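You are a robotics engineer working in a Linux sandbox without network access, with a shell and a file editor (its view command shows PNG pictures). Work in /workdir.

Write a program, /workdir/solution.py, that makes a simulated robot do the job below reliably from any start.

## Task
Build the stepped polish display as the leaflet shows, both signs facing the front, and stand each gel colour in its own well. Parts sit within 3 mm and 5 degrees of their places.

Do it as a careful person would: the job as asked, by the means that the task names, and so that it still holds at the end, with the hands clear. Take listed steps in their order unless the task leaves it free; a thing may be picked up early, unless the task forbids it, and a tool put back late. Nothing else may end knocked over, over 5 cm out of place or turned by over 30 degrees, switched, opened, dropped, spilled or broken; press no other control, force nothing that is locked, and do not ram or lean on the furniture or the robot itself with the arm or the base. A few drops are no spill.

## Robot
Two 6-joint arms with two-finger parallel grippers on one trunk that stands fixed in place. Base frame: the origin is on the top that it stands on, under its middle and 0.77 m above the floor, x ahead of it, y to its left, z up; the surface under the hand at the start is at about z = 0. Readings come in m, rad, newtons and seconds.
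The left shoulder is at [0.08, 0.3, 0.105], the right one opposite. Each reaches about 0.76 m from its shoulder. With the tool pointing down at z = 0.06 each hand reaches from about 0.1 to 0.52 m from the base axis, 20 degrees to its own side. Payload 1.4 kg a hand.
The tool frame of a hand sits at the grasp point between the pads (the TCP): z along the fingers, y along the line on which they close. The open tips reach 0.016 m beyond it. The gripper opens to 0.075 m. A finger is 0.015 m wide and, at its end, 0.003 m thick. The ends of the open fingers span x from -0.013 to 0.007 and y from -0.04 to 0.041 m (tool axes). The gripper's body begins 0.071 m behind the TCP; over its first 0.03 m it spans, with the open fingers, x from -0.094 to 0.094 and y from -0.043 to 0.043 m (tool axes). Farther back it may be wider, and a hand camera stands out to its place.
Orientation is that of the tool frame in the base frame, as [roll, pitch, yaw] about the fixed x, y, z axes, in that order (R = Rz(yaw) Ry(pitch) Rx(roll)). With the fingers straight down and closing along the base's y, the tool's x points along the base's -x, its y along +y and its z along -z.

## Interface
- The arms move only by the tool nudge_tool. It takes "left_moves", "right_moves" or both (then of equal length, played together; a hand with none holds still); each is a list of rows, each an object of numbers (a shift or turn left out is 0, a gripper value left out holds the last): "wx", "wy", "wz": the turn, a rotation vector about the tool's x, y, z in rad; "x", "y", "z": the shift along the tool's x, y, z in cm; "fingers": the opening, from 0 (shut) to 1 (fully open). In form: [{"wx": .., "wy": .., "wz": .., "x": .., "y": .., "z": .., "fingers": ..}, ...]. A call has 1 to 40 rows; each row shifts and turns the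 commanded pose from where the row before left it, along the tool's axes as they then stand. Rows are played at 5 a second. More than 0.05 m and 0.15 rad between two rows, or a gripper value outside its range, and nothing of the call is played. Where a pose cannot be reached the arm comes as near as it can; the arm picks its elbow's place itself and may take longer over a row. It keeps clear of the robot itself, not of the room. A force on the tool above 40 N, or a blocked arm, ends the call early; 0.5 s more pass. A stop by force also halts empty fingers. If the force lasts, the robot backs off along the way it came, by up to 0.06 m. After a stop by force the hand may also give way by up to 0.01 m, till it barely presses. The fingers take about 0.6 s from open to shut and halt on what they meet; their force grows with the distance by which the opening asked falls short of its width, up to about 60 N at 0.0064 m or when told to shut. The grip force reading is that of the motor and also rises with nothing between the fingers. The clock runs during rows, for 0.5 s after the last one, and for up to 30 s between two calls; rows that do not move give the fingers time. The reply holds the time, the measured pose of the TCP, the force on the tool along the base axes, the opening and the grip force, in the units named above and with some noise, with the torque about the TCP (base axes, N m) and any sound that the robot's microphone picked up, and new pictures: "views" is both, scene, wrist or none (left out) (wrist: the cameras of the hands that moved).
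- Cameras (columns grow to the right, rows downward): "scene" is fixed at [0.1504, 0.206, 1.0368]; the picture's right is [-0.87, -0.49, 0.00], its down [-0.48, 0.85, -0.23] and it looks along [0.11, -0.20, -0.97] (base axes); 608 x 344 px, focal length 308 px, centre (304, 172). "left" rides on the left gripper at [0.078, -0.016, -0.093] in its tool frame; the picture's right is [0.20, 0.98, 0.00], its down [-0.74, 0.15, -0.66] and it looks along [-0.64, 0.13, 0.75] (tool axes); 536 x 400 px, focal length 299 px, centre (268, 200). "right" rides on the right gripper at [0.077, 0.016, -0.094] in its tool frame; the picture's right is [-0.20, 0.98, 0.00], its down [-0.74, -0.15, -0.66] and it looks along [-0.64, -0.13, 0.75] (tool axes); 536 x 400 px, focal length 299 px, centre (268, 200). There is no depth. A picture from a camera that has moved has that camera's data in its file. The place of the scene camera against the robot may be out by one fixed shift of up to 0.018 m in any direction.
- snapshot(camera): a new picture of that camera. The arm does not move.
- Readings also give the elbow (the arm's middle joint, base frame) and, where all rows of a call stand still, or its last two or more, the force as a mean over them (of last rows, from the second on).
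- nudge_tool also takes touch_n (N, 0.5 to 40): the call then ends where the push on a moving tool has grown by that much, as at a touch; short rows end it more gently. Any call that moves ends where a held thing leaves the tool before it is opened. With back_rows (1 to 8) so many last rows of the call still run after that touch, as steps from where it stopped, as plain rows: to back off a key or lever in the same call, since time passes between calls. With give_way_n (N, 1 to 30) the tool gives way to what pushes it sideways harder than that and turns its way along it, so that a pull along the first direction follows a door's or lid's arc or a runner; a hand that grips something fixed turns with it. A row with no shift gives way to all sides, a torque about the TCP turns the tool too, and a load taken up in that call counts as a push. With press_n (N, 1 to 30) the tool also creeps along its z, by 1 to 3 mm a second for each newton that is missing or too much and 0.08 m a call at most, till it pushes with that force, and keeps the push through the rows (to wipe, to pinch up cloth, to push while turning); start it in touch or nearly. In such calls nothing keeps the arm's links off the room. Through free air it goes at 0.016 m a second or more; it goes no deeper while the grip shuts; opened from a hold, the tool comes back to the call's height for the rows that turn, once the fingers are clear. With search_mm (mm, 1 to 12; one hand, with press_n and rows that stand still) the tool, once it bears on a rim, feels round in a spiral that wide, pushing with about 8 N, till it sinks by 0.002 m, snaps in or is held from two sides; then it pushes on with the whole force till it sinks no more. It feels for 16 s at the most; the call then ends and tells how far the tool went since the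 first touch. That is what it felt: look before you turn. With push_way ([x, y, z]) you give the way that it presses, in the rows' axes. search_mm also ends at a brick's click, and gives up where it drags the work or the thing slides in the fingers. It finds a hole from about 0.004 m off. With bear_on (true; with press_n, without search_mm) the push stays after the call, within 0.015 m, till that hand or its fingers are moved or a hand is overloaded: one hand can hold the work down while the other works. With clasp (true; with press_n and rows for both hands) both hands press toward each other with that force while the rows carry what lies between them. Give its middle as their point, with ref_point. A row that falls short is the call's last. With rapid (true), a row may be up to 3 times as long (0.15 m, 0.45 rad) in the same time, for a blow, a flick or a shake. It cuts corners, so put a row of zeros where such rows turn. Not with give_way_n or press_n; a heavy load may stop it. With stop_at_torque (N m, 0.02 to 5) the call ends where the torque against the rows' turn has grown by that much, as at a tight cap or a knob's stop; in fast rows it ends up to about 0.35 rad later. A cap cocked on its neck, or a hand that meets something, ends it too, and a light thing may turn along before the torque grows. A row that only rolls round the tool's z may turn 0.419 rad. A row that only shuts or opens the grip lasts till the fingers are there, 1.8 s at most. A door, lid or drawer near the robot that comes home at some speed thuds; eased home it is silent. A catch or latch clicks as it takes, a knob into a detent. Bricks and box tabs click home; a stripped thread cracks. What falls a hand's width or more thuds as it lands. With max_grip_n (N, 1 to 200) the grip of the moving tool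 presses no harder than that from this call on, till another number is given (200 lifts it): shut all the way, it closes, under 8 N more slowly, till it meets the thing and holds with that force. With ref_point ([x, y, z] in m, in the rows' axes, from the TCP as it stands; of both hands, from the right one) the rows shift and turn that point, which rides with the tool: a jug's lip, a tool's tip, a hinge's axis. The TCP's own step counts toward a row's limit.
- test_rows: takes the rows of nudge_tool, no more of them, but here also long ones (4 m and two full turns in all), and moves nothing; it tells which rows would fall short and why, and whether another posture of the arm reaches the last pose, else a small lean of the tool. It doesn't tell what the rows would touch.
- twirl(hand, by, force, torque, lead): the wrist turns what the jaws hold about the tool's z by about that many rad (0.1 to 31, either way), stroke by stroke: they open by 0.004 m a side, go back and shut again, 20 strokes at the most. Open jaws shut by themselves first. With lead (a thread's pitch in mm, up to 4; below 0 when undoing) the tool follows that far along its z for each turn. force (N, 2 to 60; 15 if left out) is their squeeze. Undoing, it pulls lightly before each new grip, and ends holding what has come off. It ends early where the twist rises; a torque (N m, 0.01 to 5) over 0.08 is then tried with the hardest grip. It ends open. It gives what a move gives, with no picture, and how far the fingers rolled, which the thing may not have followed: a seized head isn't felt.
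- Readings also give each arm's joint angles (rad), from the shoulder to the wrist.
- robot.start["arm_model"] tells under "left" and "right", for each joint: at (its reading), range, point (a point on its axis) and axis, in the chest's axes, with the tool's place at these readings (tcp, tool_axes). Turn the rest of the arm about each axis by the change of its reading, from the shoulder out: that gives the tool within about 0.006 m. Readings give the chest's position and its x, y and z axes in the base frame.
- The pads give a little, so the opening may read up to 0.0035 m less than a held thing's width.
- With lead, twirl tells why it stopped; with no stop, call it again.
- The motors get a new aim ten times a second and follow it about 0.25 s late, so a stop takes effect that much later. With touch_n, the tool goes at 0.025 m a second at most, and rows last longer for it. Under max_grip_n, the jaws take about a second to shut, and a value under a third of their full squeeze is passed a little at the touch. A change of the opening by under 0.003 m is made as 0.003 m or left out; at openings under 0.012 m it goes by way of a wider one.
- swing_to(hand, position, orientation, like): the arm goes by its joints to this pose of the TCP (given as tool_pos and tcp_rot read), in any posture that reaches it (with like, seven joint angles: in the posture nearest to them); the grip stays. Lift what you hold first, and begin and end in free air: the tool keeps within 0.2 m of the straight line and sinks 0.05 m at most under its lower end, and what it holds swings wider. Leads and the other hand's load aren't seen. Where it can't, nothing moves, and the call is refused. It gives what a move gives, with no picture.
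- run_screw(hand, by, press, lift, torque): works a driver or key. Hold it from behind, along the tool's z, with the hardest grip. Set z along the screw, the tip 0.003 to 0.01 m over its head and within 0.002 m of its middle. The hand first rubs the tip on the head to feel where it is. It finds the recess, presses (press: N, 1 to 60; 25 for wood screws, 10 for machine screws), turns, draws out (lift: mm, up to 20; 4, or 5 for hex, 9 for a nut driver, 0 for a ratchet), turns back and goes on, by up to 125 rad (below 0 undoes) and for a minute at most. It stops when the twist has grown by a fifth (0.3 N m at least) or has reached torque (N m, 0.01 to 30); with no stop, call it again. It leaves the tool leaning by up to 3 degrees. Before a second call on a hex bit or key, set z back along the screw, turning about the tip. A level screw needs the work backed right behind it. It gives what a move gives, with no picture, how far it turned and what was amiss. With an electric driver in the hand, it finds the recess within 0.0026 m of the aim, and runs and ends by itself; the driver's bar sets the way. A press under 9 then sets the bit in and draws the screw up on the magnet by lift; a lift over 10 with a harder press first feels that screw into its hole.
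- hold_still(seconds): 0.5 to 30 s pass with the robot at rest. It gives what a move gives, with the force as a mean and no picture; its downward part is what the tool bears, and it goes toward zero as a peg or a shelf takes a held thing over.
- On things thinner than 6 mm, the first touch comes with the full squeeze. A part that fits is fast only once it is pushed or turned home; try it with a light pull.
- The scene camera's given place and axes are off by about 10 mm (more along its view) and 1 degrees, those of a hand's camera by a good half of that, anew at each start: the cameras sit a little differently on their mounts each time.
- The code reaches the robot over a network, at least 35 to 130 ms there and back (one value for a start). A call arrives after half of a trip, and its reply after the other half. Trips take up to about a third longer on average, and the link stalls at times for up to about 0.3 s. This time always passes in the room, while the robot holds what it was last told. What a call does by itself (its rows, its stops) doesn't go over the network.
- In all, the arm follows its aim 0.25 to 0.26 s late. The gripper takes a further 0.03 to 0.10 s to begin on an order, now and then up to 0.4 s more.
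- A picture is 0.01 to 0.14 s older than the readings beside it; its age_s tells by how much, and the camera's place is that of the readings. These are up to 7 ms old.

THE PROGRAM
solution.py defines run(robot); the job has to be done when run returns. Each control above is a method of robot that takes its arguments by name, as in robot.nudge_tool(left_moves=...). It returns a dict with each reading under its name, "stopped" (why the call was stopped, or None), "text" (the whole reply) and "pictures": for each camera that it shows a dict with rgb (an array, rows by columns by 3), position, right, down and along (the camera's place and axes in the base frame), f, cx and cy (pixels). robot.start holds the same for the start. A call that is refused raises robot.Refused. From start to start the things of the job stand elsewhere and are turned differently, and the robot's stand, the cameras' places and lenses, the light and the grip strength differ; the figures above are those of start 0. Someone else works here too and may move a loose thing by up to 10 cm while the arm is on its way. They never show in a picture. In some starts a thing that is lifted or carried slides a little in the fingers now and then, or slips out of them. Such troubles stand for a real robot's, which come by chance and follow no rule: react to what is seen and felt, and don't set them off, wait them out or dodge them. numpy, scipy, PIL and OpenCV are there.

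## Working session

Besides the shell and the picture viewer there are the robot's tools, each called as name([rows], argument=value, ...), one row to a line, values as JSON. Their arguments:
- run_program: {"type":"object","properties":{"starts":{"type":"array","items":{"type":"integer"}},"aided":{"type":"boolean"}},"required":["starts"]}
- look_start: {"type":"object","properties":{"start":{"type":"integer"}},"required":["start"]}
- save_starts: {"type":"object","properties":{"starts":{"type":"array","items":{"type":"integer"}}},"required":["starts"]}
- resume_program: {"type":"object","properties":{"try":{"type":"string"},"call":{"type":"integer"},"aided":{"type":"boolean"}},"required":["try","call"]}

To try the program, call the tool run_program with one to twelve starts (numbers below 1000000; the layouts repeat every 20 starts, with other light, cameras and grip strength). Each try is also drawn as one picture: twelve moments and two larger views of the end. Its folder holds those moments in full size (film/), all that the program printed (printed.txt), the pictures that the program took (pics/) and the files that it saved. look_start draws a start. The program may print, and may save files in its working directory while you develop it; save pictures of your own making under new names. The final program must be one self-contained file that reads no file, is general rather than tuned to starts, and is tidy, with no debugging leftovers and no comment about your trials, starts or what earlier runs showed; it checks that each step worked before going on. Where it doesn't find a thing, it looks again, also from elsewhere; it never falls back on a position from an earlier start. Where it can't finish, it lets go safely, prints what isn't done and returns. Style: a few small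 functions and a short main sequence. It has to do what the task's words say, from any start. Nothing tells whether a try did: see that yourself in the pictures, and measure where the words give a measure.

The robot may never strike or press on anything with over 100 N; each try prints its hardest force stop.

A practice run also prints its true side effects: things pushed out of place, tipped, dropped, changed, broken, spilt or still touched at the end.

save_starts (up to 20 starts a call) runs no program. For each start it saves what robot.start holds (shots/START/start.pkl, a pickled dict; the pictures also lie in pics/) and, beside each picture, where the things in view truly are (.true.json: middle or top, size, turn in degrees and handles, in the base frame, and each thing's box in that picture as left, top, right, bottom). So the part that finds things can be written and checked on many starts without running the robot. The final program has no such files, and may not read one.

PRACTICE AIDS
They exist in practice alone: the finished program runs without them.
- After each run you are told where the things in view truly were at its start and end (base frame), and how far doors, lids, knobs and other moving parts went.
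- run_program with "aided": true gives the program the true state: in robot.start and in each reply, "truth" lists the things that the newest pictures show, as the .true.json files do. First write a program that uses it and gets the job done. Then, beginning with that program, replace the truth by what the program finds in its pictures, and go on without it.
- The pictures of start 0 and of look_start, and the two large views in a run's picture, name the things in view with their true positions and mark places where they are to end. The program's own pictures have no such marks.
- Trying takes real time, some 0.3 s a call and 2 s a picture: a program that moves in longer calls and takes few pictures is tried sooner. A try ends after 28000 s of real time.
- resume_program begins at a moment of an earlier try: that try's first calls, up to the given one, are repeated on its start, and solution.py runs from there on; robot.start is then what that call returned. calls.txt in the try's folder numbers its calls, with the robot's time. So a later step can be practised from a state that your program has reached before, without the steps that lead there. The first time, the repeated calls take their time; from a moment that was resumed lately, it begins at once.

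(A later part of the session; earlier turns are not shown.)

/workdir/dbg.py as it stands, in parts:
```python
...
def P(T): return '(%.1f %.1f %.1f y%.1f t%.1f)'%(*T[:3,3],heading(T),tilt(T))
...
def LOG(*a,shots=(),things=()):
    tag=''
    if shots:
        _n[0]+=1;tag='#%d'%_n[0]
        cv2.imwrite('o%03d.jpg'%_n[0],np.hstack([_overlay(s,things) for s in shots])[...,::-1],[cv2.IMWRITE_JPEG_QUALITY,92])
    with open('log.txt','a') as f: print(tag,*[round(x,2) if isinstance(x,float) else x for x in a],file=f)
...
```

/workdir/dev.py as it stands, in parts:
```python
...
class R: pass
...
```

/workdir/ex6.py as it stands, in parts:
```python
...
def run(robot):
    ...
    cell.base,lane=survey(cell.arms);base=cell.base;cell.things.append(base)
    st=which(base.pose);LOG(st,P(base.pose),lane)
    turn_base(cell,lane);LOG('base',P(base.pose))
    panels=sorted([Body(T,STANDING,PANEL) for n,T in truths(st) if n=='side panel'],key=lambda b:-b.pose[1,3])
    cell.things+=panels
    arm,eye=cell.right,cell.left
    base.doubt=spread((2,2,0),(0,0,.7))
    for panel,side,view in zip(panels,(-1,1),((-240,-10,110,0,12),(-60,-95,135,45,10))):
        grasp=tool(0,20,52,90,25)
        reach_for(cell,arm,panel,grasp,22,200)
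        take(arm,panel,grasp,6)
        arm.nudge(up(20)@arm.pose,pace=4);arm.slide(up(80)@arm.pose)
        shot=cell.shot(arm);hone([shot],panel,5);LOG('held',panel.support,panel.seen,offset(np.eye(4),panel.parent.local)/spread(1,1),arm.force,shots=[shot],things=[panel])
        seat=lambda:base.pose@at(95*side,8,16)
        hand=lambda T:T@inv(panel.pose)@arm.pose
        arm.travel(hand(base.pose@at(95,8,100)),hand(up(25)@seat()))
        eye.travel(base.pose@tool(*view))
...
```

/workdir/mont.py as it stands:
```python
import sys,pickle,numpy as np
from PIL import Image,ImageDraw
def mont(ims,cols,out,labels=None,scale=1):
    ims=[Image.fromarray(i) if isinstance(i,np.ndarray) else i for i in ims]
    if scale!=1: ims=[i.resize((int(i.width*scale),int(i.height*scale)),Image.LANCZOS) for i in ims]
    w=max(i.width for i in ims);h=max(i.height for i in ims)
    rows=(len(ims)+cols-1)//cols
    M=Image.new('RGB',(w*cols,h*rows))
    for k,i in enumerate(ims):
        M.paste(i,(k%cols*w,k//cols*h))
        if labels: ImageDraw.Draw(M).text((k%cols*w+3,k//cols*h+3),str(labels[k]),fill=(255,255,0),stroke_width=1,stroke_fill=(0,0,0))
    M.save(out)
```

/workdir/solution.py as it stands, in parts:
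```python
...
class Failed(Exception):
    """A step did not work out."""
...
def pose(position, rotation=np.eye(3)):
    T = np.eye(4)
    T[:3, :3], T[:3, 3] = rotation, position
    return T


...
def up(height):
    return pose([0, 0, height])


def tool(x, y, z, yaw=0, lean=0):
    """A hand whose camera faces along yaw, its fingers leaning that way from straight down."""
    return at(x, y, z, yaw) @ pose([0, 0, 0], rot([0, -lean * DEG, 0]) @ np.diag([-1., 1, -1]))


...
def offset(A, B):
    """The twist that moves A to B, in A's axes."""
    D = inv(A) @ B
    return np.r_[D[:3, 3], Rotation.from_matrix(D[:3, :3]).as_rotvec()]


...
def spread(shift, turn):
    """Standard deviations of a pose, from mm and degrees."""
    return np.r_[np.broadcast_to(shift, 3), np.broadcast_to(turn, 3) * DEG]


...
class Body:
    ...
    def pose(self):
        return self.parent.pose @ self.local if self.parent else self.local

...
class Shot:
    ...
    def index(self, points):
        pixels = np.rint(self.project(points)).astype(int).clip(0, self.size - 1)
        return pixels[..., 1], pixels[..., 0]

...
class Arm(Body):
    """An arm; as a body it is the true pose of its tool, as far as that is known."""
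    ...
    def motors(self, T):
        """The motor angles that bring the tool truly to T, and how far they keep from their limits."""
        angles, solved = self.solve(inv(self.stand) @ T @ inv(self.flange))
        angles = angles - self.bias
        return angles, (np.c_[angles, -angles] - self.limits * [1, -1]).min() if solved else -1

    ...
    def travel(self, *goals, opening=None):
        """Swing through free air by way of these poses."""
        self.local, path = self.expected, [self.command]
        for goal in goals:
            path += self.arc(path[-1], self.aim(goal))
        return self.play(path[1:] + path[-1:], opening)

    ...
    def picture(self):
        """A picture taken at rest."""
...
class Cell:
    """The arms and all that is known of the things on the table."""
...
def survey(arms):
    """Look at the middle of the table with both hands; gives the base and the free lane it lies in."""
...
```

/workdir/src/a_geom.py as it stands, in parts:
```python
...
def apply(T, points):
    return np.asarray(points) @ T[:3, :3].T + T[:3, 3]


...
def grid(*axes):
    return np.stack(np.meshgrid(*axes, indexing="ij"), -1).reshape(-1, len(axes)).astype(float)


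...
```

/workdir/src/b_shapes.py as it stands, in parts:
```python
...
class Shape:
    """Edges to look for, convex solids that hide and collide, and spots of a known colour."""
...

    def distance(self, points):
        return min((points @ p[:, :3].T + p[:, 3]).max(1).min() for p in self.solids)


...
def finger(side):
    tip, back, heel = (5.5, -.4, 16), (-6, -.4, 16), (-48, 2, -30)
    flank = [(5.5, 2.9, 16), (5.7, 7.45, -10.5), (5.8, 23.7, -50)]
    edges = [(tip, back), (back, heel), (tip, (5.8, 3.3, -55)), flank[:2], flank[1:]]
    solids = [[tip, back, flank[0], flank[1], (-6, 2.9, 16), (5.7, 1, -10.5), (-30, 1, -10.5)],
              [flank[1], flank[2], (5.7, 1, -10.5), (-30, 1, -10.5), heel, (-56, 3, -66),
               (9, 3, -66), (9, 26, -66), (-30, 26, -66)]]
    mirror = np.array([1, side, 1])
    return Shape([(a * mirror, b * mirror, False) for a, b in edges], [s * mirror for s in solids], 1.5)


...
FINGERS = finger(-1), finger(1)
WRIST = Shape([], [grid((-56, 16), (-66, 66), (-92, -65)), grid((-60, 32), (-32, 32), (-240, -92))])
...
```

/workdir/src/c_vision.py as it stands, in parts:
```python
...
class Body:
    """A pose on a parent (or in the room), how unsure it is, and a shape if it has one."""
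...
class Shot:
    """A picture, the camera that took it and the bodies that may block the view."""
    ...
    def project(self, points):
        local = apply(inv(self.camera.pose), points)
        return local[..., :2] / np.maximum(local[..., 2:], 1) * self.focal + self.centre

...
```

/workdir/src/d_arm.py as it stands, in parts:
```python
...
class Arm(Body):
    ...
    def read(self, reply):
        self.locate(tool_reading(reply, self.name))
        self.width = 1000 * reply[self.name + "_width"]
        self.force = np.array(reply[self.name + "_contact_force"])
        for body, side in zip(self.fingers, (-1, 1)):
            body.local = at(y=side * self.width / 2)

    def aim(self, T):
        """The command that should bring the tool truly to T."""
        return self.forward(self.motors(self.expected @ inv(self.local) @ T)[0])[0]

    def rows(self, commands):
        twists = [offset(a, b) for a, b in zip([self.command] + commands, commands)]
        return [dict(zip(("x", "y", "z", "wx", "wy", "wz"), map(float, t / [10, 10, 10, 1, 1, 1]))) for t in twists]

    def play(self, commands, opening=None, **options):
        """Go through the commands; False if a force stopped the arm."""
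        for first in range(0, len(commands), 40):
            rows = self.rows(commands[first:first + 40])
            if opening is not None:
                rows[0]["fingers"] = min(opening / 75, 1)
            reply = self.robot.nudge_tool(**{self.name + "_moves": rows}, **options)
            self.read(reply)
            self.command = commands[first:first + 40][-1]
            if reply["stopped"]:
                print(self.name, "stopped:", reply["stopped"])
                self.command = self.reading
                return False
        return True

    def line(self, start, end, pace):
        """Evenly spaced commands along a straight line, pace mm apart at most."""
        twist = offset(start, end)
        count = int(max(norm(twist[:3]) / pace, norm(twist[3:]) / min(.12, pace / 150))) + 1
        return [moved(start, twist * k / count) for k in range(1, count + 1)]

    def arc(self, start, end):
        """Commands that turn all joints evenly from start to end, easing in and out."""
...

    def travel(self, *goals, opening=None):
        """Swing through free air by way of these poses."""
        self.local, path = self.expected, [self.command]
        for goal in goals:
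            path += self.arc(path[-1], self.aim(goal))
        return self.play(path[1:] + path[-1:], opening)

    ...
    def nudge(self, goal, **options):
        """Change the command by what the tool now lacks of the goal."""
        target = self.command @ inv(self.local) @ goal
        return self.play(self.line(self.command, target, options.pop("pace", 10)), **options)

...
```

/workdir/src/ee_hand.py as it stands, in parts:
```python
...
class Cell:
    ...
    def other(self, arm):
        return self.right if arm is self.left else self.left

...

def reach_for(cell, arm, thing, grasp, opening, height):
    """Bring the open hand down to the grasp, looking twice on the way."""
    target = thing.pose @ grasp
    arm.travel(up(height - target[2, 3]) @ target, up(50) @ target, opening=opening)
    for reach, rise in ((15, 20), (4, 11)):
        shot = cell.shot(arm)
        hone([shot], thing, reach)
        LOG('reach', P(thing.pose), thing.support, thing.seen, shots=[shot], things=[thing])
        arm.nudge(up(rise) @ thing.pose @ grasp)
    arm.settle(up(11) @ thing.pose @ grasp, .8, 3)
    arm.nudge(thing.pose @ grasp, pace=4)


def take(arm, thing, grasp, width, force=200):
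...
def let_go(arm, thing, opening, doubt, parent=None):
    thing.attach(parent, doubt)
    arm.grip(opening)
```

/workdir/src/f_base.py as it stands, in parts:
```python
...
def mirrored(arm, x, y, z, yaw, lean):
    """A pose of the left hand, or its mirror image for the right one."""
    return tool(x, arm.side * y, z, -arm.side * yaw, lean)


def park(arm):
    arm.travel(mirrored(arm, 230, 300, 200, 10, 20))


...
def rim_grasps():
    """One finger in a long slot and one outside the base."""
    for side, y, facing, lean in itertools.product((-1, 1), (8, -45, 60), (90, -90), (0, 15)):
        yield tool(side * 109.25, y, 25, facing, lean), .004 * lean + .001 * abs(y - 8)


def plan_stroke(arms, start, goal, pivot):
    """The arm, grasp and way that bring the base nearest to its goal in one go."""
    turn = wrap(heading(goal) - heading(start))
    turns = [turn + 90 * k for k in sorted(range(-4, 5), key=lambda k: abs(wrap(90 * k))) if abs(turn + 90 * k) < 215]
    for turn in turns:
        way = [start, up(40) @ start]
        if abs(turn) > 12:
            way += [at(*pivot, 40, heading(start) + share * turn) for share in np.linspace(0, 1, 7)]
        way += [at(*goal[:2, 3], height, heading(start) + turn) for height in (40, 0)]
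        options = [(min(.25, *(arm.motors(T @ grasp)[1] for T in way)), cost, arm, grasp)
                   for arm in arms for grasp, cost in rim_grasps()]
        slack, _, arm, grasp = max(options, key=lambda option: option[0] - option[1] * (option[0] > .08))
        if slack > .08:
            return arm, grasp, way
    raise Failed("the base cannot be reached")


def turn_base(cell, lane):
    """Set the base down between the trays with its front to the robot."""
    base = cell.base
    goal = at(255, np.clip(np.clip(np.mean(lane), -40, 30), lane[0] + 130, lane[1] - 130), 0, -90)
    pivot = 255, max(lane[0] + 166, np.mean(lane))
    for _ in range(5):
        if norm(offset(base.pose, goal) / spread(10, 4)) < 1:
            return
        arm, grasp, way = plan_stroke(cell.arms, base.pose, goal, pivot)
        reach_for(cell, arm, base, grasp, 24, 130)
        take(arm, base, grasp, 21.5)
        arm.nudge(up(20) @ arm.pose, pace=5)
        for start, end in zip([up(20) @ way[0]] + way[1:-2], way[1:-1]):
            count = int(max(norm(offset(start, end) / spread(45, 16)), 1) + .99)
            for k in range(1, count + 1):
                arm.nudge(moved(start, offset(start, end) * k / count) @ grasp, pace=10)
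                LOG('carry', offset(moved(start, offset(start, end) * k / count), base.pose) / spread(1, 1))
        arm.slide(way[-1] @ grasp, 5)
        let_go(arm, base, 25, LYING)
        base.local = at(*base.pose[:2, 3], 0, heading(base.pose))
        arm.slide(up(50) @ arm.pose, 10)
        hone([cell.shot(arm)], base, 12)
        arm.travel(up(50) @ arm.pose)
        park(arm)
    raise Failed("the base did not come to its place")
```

```bash
cd /workdir; cat runs/011_start12/log.txt
```

```text
 12 (249.1 30.3 0.0 y91.2 t0.0) (-122.0, 184.0)
#1 reach (248.5 29.2 0.0 y91.0 t0.0) 0.97 151
#2 reach (249.3 29.2 0.0 y91.0 t0.0) 1.0 138
 take 0.0 [-0.52 -2.15 -8.55 -0.49  0.39 -0.1 ]
 carry [ 0.09 -1.43 -9.35  0.29 -0.21 -0.12]
 carry [-0.72 -0.33 -6.11  0.29 -0.21 -0.01]
 carry [-0.31 -0.36 -8.55  0.49  0.7  -0.23]
 carry [ 2.21  0.08 -9.81  0.45 -0.04  0.36]
 carry [ 0.21 -1.16 -8.45  0.11 -0.35 -0.34]
 carry [-0.06 -2.11 -9.96  0.07  0.09  0.23]
 carry [  0.32  -2.68 -11.74   0.06  -0.26  -0.29]
 carry [ 0.61 -1.93 -9.19  0.24  0.13  0.23]
 carry [-0.32 -0.25 -9.15 -0.27 -0.02 -0.03]
 carry [ 1.98 -0.34 -9.16  0.38  0.01  0.08]
 carry [-0.53 -2.26 -8.96 -0.01 -0.12 -0.29]
 carry [-0.58 -0.41 -8.99  0.41  0.23  0.29]
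 carry [-0.56  0.15 -8.51  0.36 -0.1   0.13]
 carry [ 0.06 -1.76 -8.13  0.38  0.18 -0.04]
 carry [ 0.02 -1.02 -6.85  0.49 -0.01  0.03]
 base (247.5 30.4 0.0 y-88.8 t0.0)
#3 reach (304.8 -380.2 4.0 y-87.3 t0.1) 0.89 280
#4 reach (306.5 -380.4 4.0 y-87.2 t0.1) 0.92 264
 take 5.4 [-21.96  -0.54  -6.78   0.23  -5.47   0.13]
#5 held 0.61 139 [24.5   0.07  4.42 -0.35 10.84 -0.02] [ 0.5  0.3 -1.3]
#6 align [ 3.9  -5.79 22.1  -2.7  -0.55  0.15] [0.92, 0.89] [ 1.61 -0.94  1.38  0.38  0.09 -0.3 ]
   set [-1.65 -1.22  9.2  -0.07  0.37  0.18] [ 0.9  2.7 -0.3]
#7 align [-1.24 -1.47  7.68 -0.14  0.18  0.02] [0.85, 0.89] [ 2.42 -0.74  1.58  0.46  0.09 -0.42]
   set [ 0.49  0.41  2.77  0.18 -0.09  0.09] [-0.2 -1.8 -1.2]
#8 align [ 0.5  -0.42  2.45  0.19 -0.06  0.13] [0.88, 0.92] [ 2.5  -0.66  1.1   0.41  0.09 -0.45]
   set [-0.11  0.43  1.22  0.05  0.03  0.07] [ 0.2  1.7 -0.2]
 peck [-1.1   1.57  0.74  0.34  0.3   0.19] [0.8 2.4 1.8]
 peck [-0.46  0.27  0.75  0.18  0.55  0.14] [ 0.3 -0.5 -0.1]
 peck [-0.15  0.35  0.78  0.06  0.41  0.05] [-0.8 -0.7 -1.7]
 peck [-1.05  1.02  0.87  0.22  0.37 -0.17] [0.4 1.8 1.5]
 push [-0.93  0.51  0.79  0.22  0.47 -0.1 ] [0.4 0.5 0.6] [-0.2  -1.03 -2.61  0.08  0.12 -0.18]
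 push [-1.25  1.37  0.5   0.45  0.56 -0.16] [-0.3  2.   3. ] [-2.28 -0.87 -4.58  0.03 -0.11 -0.08]
 push [-1.08  2.82 -0.22  0.74  0.44  0.1 ] [0.4 1.3 4.7] [-4.55 -0.69 -5.94 -0.06 -0.4  -0.36]
 push [-0.72  3.56 -0.78  1.14  0.53  0.15] [-0.9  1.   3.5] [-6.27 -1.13 -7.9  -0.17 -0.8  -0.35]
 push [-0.89  3.28 -0.92  1.26  0.62  0.21] [-0.7  1.2  6. ] [ -7.58  -1.09 -10.52  -0.29  -0.92  -0.35]
#9 in [-0.74  2.97 -1.24  1.29  0.55  0.24]
#10 free [-0.17  2.46 -0.95  1.69  0.25  0.33]
#11 reach (304.8 -425.1 4.0 y-86.6 t0.1) 0.87 268
#12 reach (306.7 -425.3 4.0 y-86.3 t0.3) 0.9 265
 take 5.8 [-17.39   1.22  -9.6    0.29  -4.56  -0.41]
#13 held 0.6 138 [21.91  0.11 10.35 -0.29  7.75 -0.01] [-1.6  0.1 -1.3]
#14 align [ 3.86 -7.54 23.85 -2.23 -0.16  0.6 ] [0.84, 0.82, 0.88] [ 0.66 -1.27 -0.07 -0.04  0.09 -0.2 ]
   set [ 0.74  0.91  7.01 -0.07 -0.2   0.33] [-1.5 -0.6 -1. ]
#15 align [ 0.24 -0.29  6.23 -0.15 -0.26  0.38] [0.86, 0.81, 0.92] [ 1.04 -0.93 -0.02  0.07  0.   -0.26]
   set [ 0.25  0.12  3.18 -0.1  -0.08  0.14] [-0.3  0.7 -0.5]
#16 align [ 0.11 -1.18  3.06 -0.23 -0.17  0.12] [0.85, 0.83, 0.92] [ 1.06 -0.7  -0.64  0.08  0.06 -0.29]
   set [ 0.77 -0.88  3.72 -0.13 -0.16 -0.03] [1.1 2.1 0.3]
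 peck [-1.26  1.02  0.92  0.28  0.23 -0.03] [-0.2  0.  -0.3]
 peck [-0.62  2.4   0.92  0.4   0.41 -0.09] [ 0.4 -1.   1. ]
 peck [ 0.12  2.55  0.79  0.45  0.21 -0.1 ] [-2.  -0.1  0.3]
 peck [ 0.44  2.86  1.04  0.28  0.06 -0.07] [-0.6  0.  -0.4]
 push [-0.89  3.65  0.8   0.52  0.4   0.02] [-0.2  0.7  2.5] [-2.59 -0.72 -2.94 -0.19 -0.13 -0.27]
 push [-1.08  3.97  0.51  0.81  0.49  0.07] [ 0.  -0.2  3.1] [-4.01 -0.66 -5.36 -0.3  -0.42 -0.26]
 push [-0.94  5.2  -0.08  1.09  0.48  0.05] [-1.3 -1.   5.7] [-6.06 -0.78 -7.06 -0.31 -0.71 -0.26]
 push [-1.3   7.28 -0.64  1.6   0.47  0.03] [-0.5  0.9  6.6] [-8.66 -0.38 -8.55 -0.31 -1.22 -0.25]
 push [-0.56  8.27 -0.94  1.94  0.46  0.01] [-2.2 -0.2  7.2] [-10.61  -1.11 -10.64  -0.31  -1.56  -0.25]
#17 in [-0.67  7.53 -1.39  1.85  0.35  0.01]
#18 free [ 0.03  7.1  -0.57  2.18  0.54  0.02]
```

```bash
cd /workdir; python - <<'EOF'
from PIL import Image
from mont import mont
d='runs/011_start12/'
a=[Image.open(d+'o%03d.jpg'%k) for k in (2,4,8,16)]
mont([a[0],a[1],a[2].crop((0,0,804,600)),a[2].crop((804,0,1608,600)),a[3].crop((0,0,804,600)),a[3].crop((804,0,1608,600))],2,'v/a.png',scale=.85)
EOF
```

```text
(no output)
```

View /workdir/v/a.png

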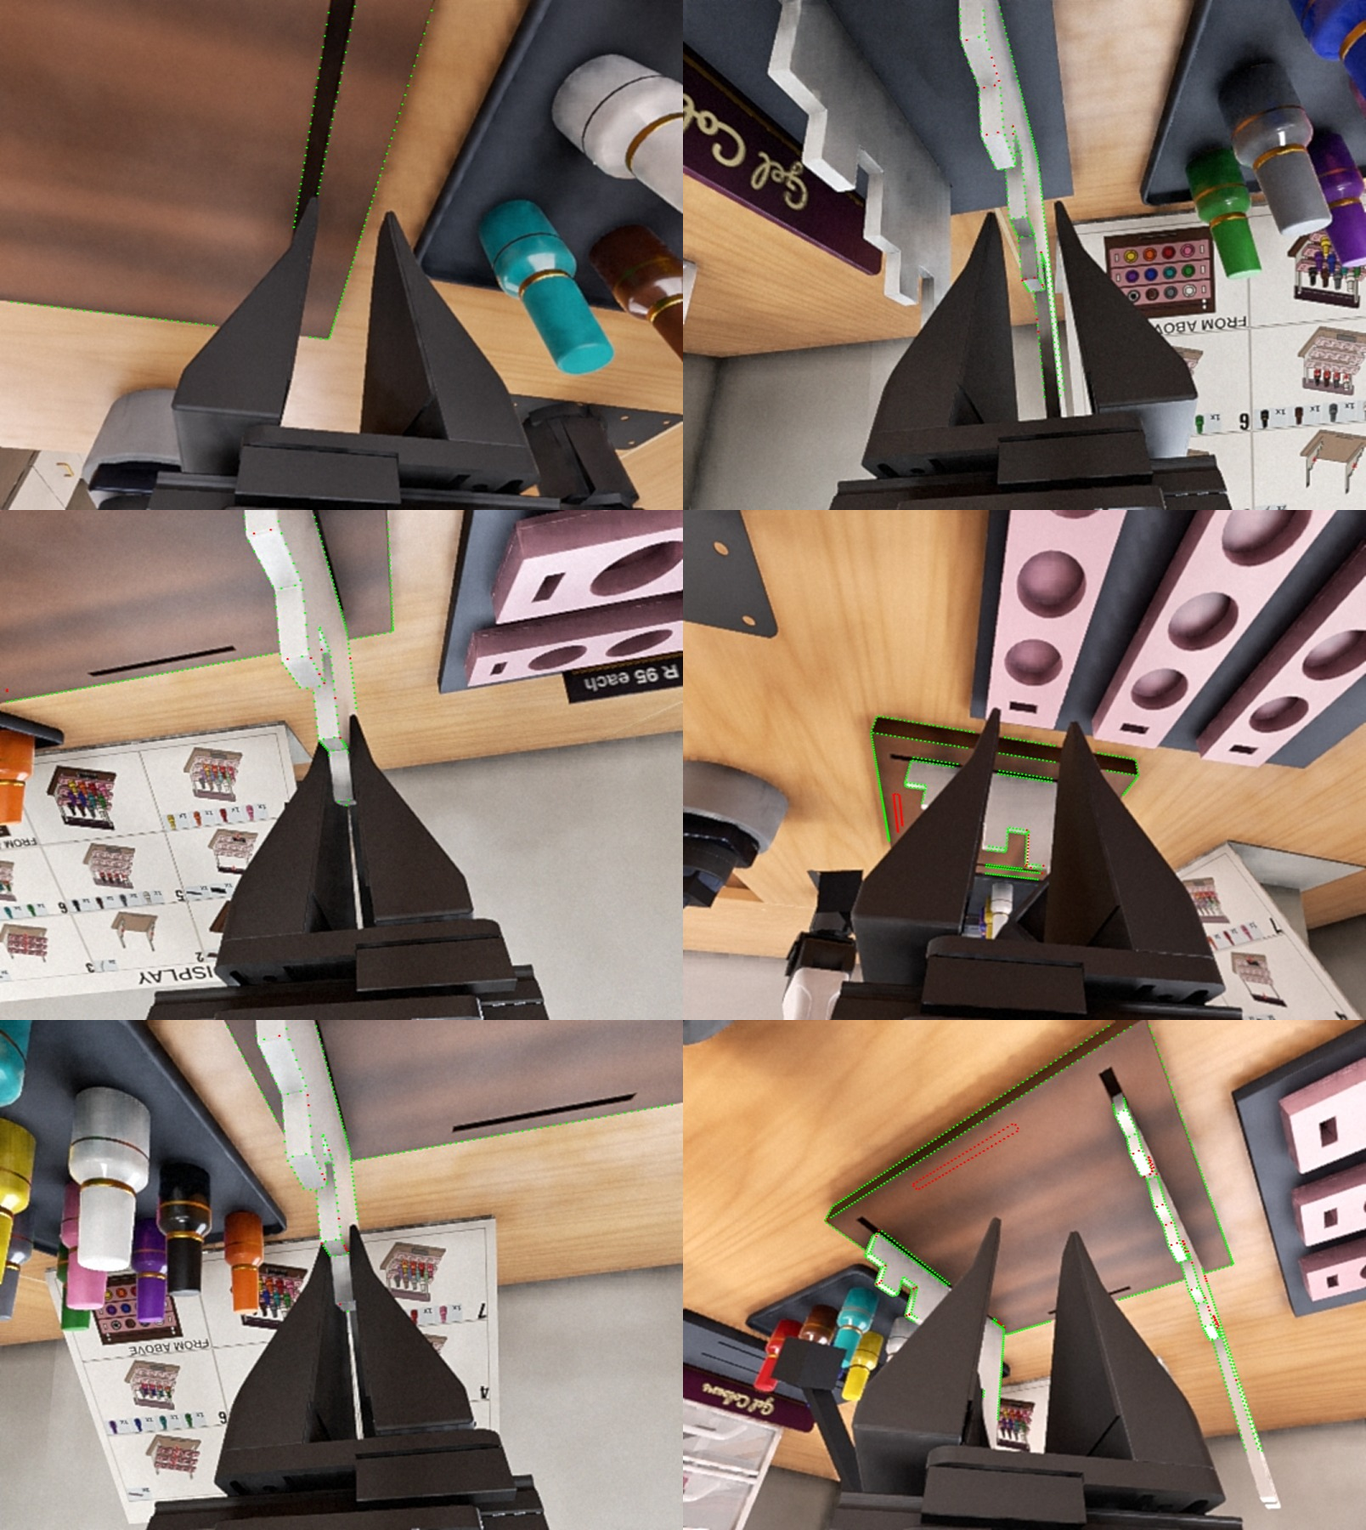

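```bash
cd /workdir; cat > ex7.py <<'EOF'

def run(robot):
    cell=Cell(robot)
    cell.base,lane=survey(cell.arms)
    arm,eye=cell.right,cell.left;out=[]
    eye.travel(tool(300,230,150,-90,25))
    for T,w in ((tool(300,-60,40,0,0),75),(tool(300,-60,40,90,0),75),(tool(300,-60,40,90,0),10),(tool(300,-60,40,135,0),10),(tool(300,-40,60,0,20),22),(tool(300,-40,120,90,60),22)):
        arm.travel(T,opening=w)
        p=eye.picture();out.append((p,eye.camera.pose,arm.pose,arm.width,arm.camera.pose))
    pickle.dump(out,open('log.pkl','wb'))
EOF
cat src/*.py dbg.py ex7.py > solution.py; python -c "
from dev import *
r=R();r.start=pickle.load(open('shots/12/start.pkl','rb'));a=Arm(r,'left');print(a.motors(tool(300,230,150,-90,25)))
a=Arm(r,'right');print(a.motors(tool(300,-40,120,90,60)),a.motors(tool(300,-60,40,135,0)))"
```

```text
(array([ 0.16, -0.12,  1.82,  1.37,  1.14, -1.39]), np.float64(0.16845227071028623))
(array([ 0.52, -0.12,  2.21,  0.35,  0.72, -0.71]), np.float64(0.6821023167769226)) (array([ 0.91,  0.32,  1.79,  1.03,  1.56, -1.44]), np.float64(0.5018657053162887))
```

run_program(starts=[12])

```text
start 12: the program ran to its end; ended at 114 s after 52 calls; force stops 0; side effects: none; picture: runs/012_start12/film.png
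truly, at the start (base frame, m): display base middle [0.248, 0.031, 0.008], turned 91.0 degrees; header sign middle [0.3, -0.479, 0.029], turned -177.0 degrees; price sign middle [0.439, 0.315, 0.022], turned -87.0 degrees; bottle shelf middle [0.234, 0.307, 0.02], turned -86.0 degrees; bottle shelf middle [0.307, 0.308, 0.02], turned -88.0 degrees; bottle shelf middle [0.38, 0.309, 0.02], turned -87.0 degrees; side panel middle [0.306, -0.429, 0.087], turned -87.0 degrees; side panel middle [0.303, -0.379, 0.087], turned -87.0 degrees; pink gel polish middle [0.354, -0.214, 0.04], turned -90.0 degrees; red gel polish middle [0.238, -0.272, 0.04], turned -90.0 degrees; orange gel polish middle [0.423, -0.149, 0.04], turned -61.0 degrees; yellow gel polish middle [0.296, -0.214, 0.04], turned -90.0 degrees; green gel polish middle [0.412, -0.272, 0.04], turned -90.0 degrees; teal gel polish middle [0.238, -0.156, 0.04], turned -90.0 degrees; blue gel polish middle [0.296, -0.272, 0.04], turned -90.0 degrees; purple gel polish middle [0.412, -0.214, 0.04], turned -90.0 degrees
truly, at the end (base frame, m): display base middle [0.248, 0.031, 0.008], turned 91.0 degrees; header sign middle [0.3, -0.479, 0.029], turned -177.0 degrees; price sign middle [0.439, 0.315, 0.022], turned -87.0 degrees; bottle shelf middle [0.234, 0.307, 0.02], turned -86.0 degrees; bottle shelf middle [0.307, 0.308, 0.02], turned -88.0 degrees; bottle shelf middle [0.38, 0.309, 0.02], turned -87.0 degrees; side panel middle [0.306, -0.429, 0.087], turned -87.0 degrees; side panel middle [0.303, -0.379, 0.087], turned -87.0 degrees; pink gel polish middle [0.354, -0.214, 0.04], turned -90.0 degrees; red gel polish middle [0.238, -0.272, 0.04], turned -90.0 degrees; orange gel polish middle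 [0.423, -0.149, 0.04], turned -61.0 degrees; yellow gel polish middle [0.296, -0.214, 0.04], turned -90.0 degrees; green gel polish middle [0.412, -0.272, 0.04], turned -90.0 degrees; teal gel polish middle [0.238, -0.156, 0.04], turned -90.0 degrees; blue gel polish middle [0.296, -0.272, 0.04], turned -90.0 degrees; purple gel polish middle [0.412, -0.214, 0.04], turned -90.0 degrees
```

```bash
cd /workdir; cat > t11.py <<'EOF'
from dev import *
L=pickle.load(open('runs/012_start12/log.pkl','rb'));ims=[]
for k,(p,C,T,w,C2) in enumerate(L):
    shot=Shot(p,Body(C),[])
    if k in (0,4):
        G=grid(np.arange(-230,30,.5),np.arange(-120,120,.5));pts=np.c_[G[:,1],0*G[:,0],G[:,0]]
    elif k in (1,2):
        G=grid(np.arange(-230,30,.5),np.arange(-120,120,.5));pts=np.c_[0*G[:,0]-20,G[:,1],G[:,0]]
    else:
        ims.append(cv2.resize((255*(p['rgb'][::-1,::-1]/255)**.6).astype(np.uint8),(697,520))[:,100:580]);continue
    uv=shot.project(apply(T,pts)).reshape(520,480,2).astype(np.float32)
    im=(255*(cv2.remap(shot.rgb,uv,None,cv2.INTER_CUBIC)/255)**.6).astype(np.uint8).copy()
    for z in range(-220,21,20): cv2.line(im,(0,(z+230)*2),(480,(z+230)*2),(0,160,0),1) if z%100==0 else cv2.line(im,(0,(z+230)*2),(10,(z+230)*2),(0,255,0),1);cv2.putText(im,str(z),(12,(z+230)*2+4),0,.35,(0,255,0))
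    for x in range(-100,101,20): cv2.line(im,(240+2*x,0),(240+2*x,520 if x in(0,100,-100) else 10),(0,200,0),1);cv2.putText(im,str(x),(230+2*x,22),0,.35,(0,255,0))
    ims.append(im)
mont(ims,3,'v/a.png')
EOF
python t11.py
```

```text
(no output)
```

View /workdir/v/a.png

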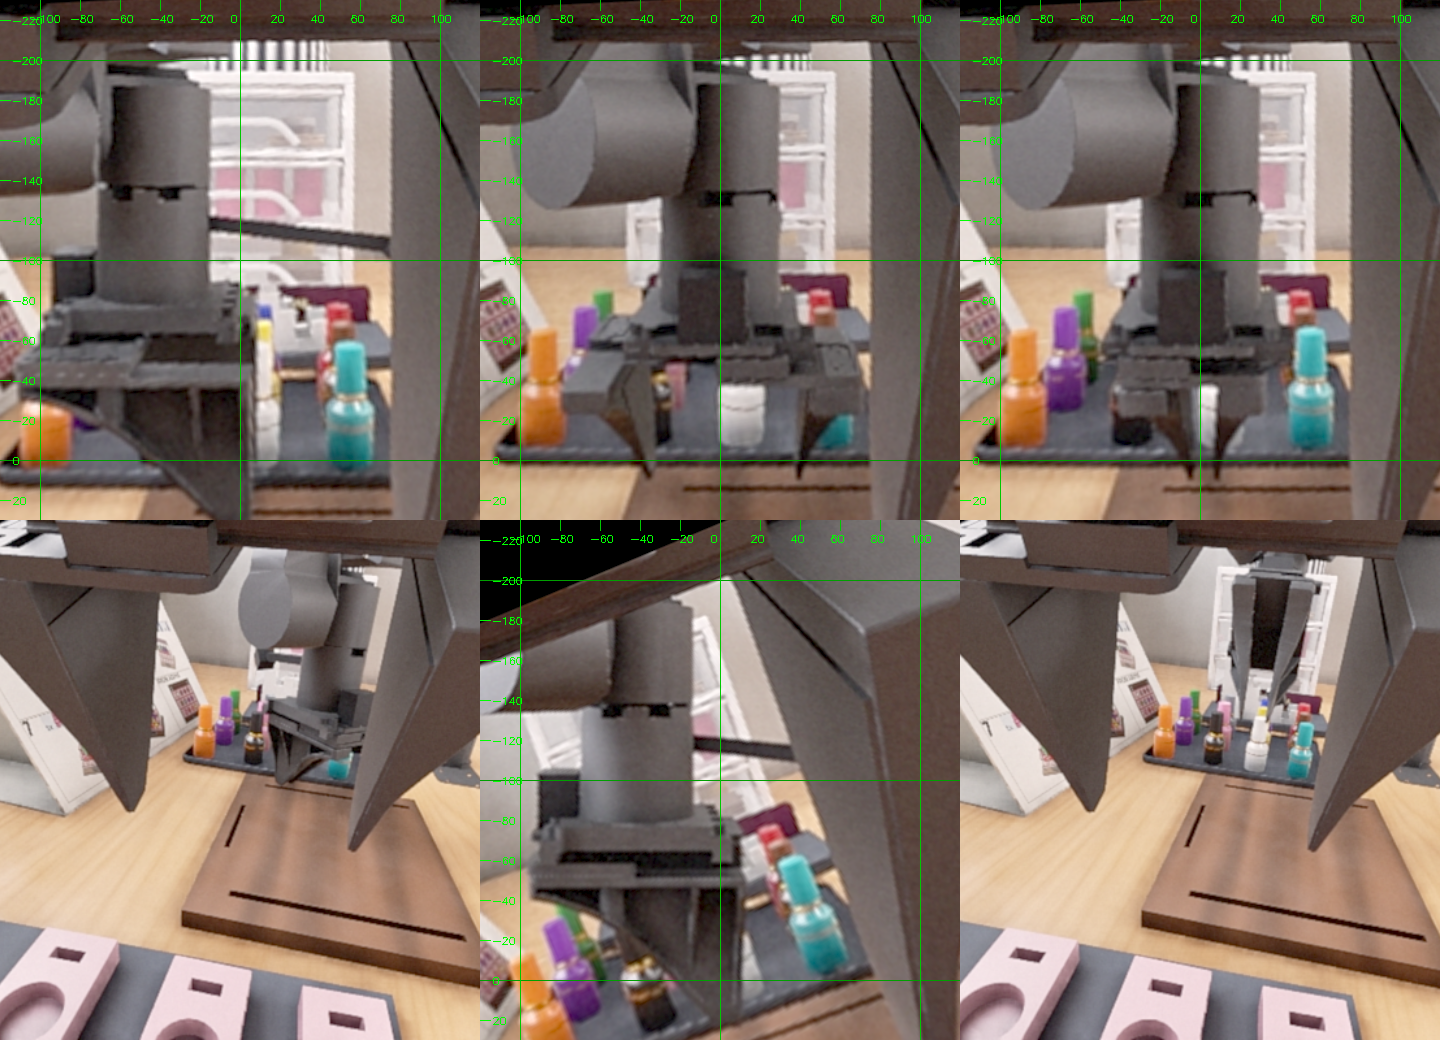

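```bash
cd /workdir; python - <<'EOF'
s=open('src/b_shapes.py').read()
a=s.index('    solids = [[tip, back'); b=s.index('    mirror = ')
s=s[:a]+'''    waist = [flank[1], (5.7, 1, -10.5), (-30, 1, -10.5), (-30, 6, -10.5)]
    solids = [[tip, back, flank[0], (-6, 2.9, 16)] + waist,
              waist + [flank[2], (5.8, 3, -50), heel, (-48, 14, -30), (-48, 3, -50), (-48, 24, -50)],
              [heel, (-48, 14, -30), *grid([-94], (3, 26), (-46, -62)), *grid([9], (3, 26), (-50, -62))]]
'''+s[b:]
a=s.index('WRIST = ')
s=s[:a]+'''WRIST = Shape([], [grid((-94, 10), (-44, 44), (-84, -55)), grid((-94, -14), (-30, 30), (-195, -84))])
CAMERA = Shape([], [grid((-13, 13), (-13, 13), (-26, 0))])
'''
s=s.replace('''    def distance(self, points):
        return min((points @ p[:, :3].T + p[:, 3]).max(1).min() for p in self.solids)
''','''    def distance(self, points, far=20):
        points = points[((points > self.corners.min(0) - far) & (points < self.corners.max(0) + far)).all(1)]
        return min((points @ p[:, :3].T + p[:, 3]).max(1).min(initial=far) for p in self.solids)
''')
open('src/b_shapes.py','w').write(s)

s=open('src/d_arm.py').read()
s=s.replace('''                print(self.name, "stopped:", reply["stopped"])
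''','''                LOG(self.name, "stopped:", reply["stopped"])
''')
s=s.replace('''            if reply["stopped"]:
''','''            if 'short' in reply['text'] or 'reach' in reply['text']: LOG('TEXT', reply['text'][:300])
            if reply["stopped"]:
''')
s=s.replace('''    def travel(self''','''    def can_reach(self, goals):
        """Whether the robot itself finds these poses in reach, one after the other."""
        commands = [self.aim(goal) for goal in goals]
        commands = self.arc(self.command, commands[0])[2::3] + commands
        text = self.robot.test_rows(**{self.name + "_moves": self.rows(commands)})["text"]
        if "every row is in reach" not in text.lower(): LOG('TEST', text[:400])
        return "every row is in reach" in text.lower()

    def cloud(self, opening):
        """Points all over the hand, in the tool's axes."""
        return np.vstack([FINGERS[0].cloud - [0, opening / 2, 0], FINGERS[1].cloud + [0, opening / 2, 0],
                          WRIST.cloud, apply(self.camera.local, CAMERA.cloud)])

    def travel(self''')
open('src/d_arm.py','w').write(s)

s=open('src/ee_hand.py').read()
s=s.replace('''def reach_for''','''def clearance(cloud, poses, things):
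    """How near the hand comes to these things, up to 20 mm."""
    return min([20] + [thing.shape.distance(apply(inv(thing.pose) @ T, cloud))
                       for T in poses for thing in things if norm(thing.pose[:3, 3] - T[:3, 3]) < 330])


def choose(options, opening, obstacles):
    """The best of the options (cost, arm, poses, plan): clear of the obstacles and well in reach."""
    rated = []
    for cost, arm, poses, plan in options:
        slack = min(arm.motors(T)[1] for T in poses)
        room = clearance(arm.cloud(opening), poses, obstacles) if slack > .04 else 0
        if room > 2:
            rated.append((cost - min(slack / .2, 1) - 2 * min(room / 10, 1), len(rated), arm, poses, plan, slack, room))
    for _, _, arm, poses, plan, slack, room in sorted(rated)[:12]:
        if arm.can_reach(poses):
            LOG('chose', arm.name, P(poses[0]), P(poses[-1]), slack, room)
            return plan
    return None


def reach_for''')
open('src/ee_hand.py','w').write(s)

s=open('src/f_base.py').read()
a=s.index('        options = [(min(.25'); b=s.index('    raise Failed("the base cannot')
s=s[:a]+'''        plan = choose([(cost, arm, [T @ grasp for T in way[1:2] + way], (arm, grasp, way))
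                       for arm in cell.arms for grasp, cost in rim_grasps()], 26, cell.things[1:])
        if plan:
            return plan
'''+s[b:]
s=s.replace("def plan_stroke(arms,","def plan_stroke(cell,").replace("plan_stroke(cell.arms,","plan_stroke(cell,")
s=s.replace(".004 * lean + .001 * abs(y - 8)",".02 * lean + .004 * abs(y - 8)")
s=s.replace('''grasp, 24, 130)
        take(arm, base, grasp, 21.5)
''','''grasp, 25.5, 130)
        if not take(arm, base, grasp, 21.5):
            raise Failed('missed')
''').replace("let_go(arm, base, 25,","let_go(arm, base, 25.5,")
s=s.replace("    arm.travel(mirrored(arm, 230, 300, 200, 10, 20))","    arm.travel(mirrored(arm, 230, 300, 200, 10, 20), opening=75)")
open('src/f_base.py','w').write(s)
s=open('ex6.py').read()
s=s.replace("grasp=tool(0,20,52,90,25)","grasp=tool(0,-11,48,90,30);LOG('room',clearance(arm.cloud(22),[panel.pose@grasp],cell.things))")
open('ex6.py','w').write(s)
s=open('src/ee_hand.py').read()
s=s.replace("    arm.nudge(thing.pose @ grasp, pace=4)\n","    LOG('above',offset(up(11) @ thing.pose @ grasp,arm.pose)/spread(1,1),arm.width)\n    arm.nudge(thing.pose @ grasp, pace=4)\n    LOG('at',offset(thing.pose @ grasp,arm.pose)/spread(1,1),arm.force)\n")
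open('src/ee_hand.py','w').write(s)
EOF
cat src/*.py dbg.py ex6.py > solution.py; python -c "import solution as s;print([len(x.cloud) for x in (s.WRIST,s.FINGERS[0],s.CAMERA)])"
```

```text
[832, 800, 132]
```

run_program(starts=[12])

```text
start 12: the program crashed; ended at 257 s after 186 calls; force stops 0; side effects: wj side0 is still touched; picture: runs/013_start12/film.png
truly, at the start (base frame, m): display base middle [0.248, 0.031, 0.008], turned 91.0 degrees; header sign middle [0.3, -0.479, 0.029], turned -177.0 degrees; price sign middle [0.439, 0.315, 0.022], turned -87.0 degrees; bottle shelf middle [0.234, 0.307, 0.02], turned -86.0 degrees; bottle shelf middle [0.307, 0.308, 0.02], turned -88.0 degrees; bottle shelf middle [0.38, 0.309, 0.02], turned -87.0 degrees; side panel middle [0.306, -0.429, 0.087], turned -87.0 degrees; side panel middle [0.303, -0.379, 0.087], turned -87.0 degrees; pink gel polish middle [0.354, -0.214, 0.04], turned -90.0 degrees; red gel polish middle [0.238, -0.272, 0.04], turned -90.0 degrees; orange gel polish middle [0.423, -0.149, 0.04], turned -61.0 degrees; yellow gel polish middle [0.296, -0.214, 0.04], turned -90.0 degrees; green gel polish middle [0.412, -0.272, 0.04], turned -90.0 degrees; teal gel polish middle [0.238, -0.156, 0.04], turned -90.0 degrees; blue gel polish middle [0.296, -0.272, 0.04], turned -90.0 degrees; purple gel polish middle [0.412, -0.214, 0.04], turned -90.0 degrees
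truly, at the end (base frame, m): display base middle [0.252, 0.033, 0.008], turned -90.0 degrees; header sign middle [0.3, -0.479, 0.029], turned -177.0 degrees; price sign middle [0.439, 0.315, 0.022], turned -87.0 degrees; bottle shelf middle [0.234, 0.307, 0.02], turned -86.0 degrees; bottle shelf middle [0.307, 0.308, 0.02], turned -88.0 degrees; bottle shelf middle [0.38, 0.309, 0.02], turned -87.0 degrees; side panel middle [0.26, -0.062, 0.113], turned -90.0 degrees; side panel middle [0.259, 0.129, 0.089], turned -90.0 degrees; pink gel polish middle [0.354, -0.214, 0.04], turned -90.0 degrees; orange gel polish middle [0.423, -0.149, 0.04], turned -61.0 degrees; yellow gel polish middle [0.296, -0.214, 0.04], turned -90.0 degrees; green gel polish middle [0.412, -0.272, 0.04], turned -90.0 degrees; teal gel polish middle [0.238, -0.156, 0.04], turned -90.0 degrees; blue gel polish middle [0.296, -0.272, 0.04], turned -90.0 degrees; purple gel polish middle [0.412, -0.214, 0.04], turned -90.0 degrees; white gel polish middle [0.296, -0.156, 0.04], turned -90.0 degrees
Traceback (most recent call last):
  File "solution.py", line 947, in run
    arm.play([arm.reading]);let_go(arm,panel,20,spread((.5,.5,.5),(.2,2,.3)),base)
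    ~~~~~~~~^^^^^^^^^^^^^^^
  File "solution.py", line 571, in play
    reply = self.robot.nudge_tool(**{self.name + "_moves": rows}, **options)
Refused: row 1 steps farther than a row can; nothing moved
```

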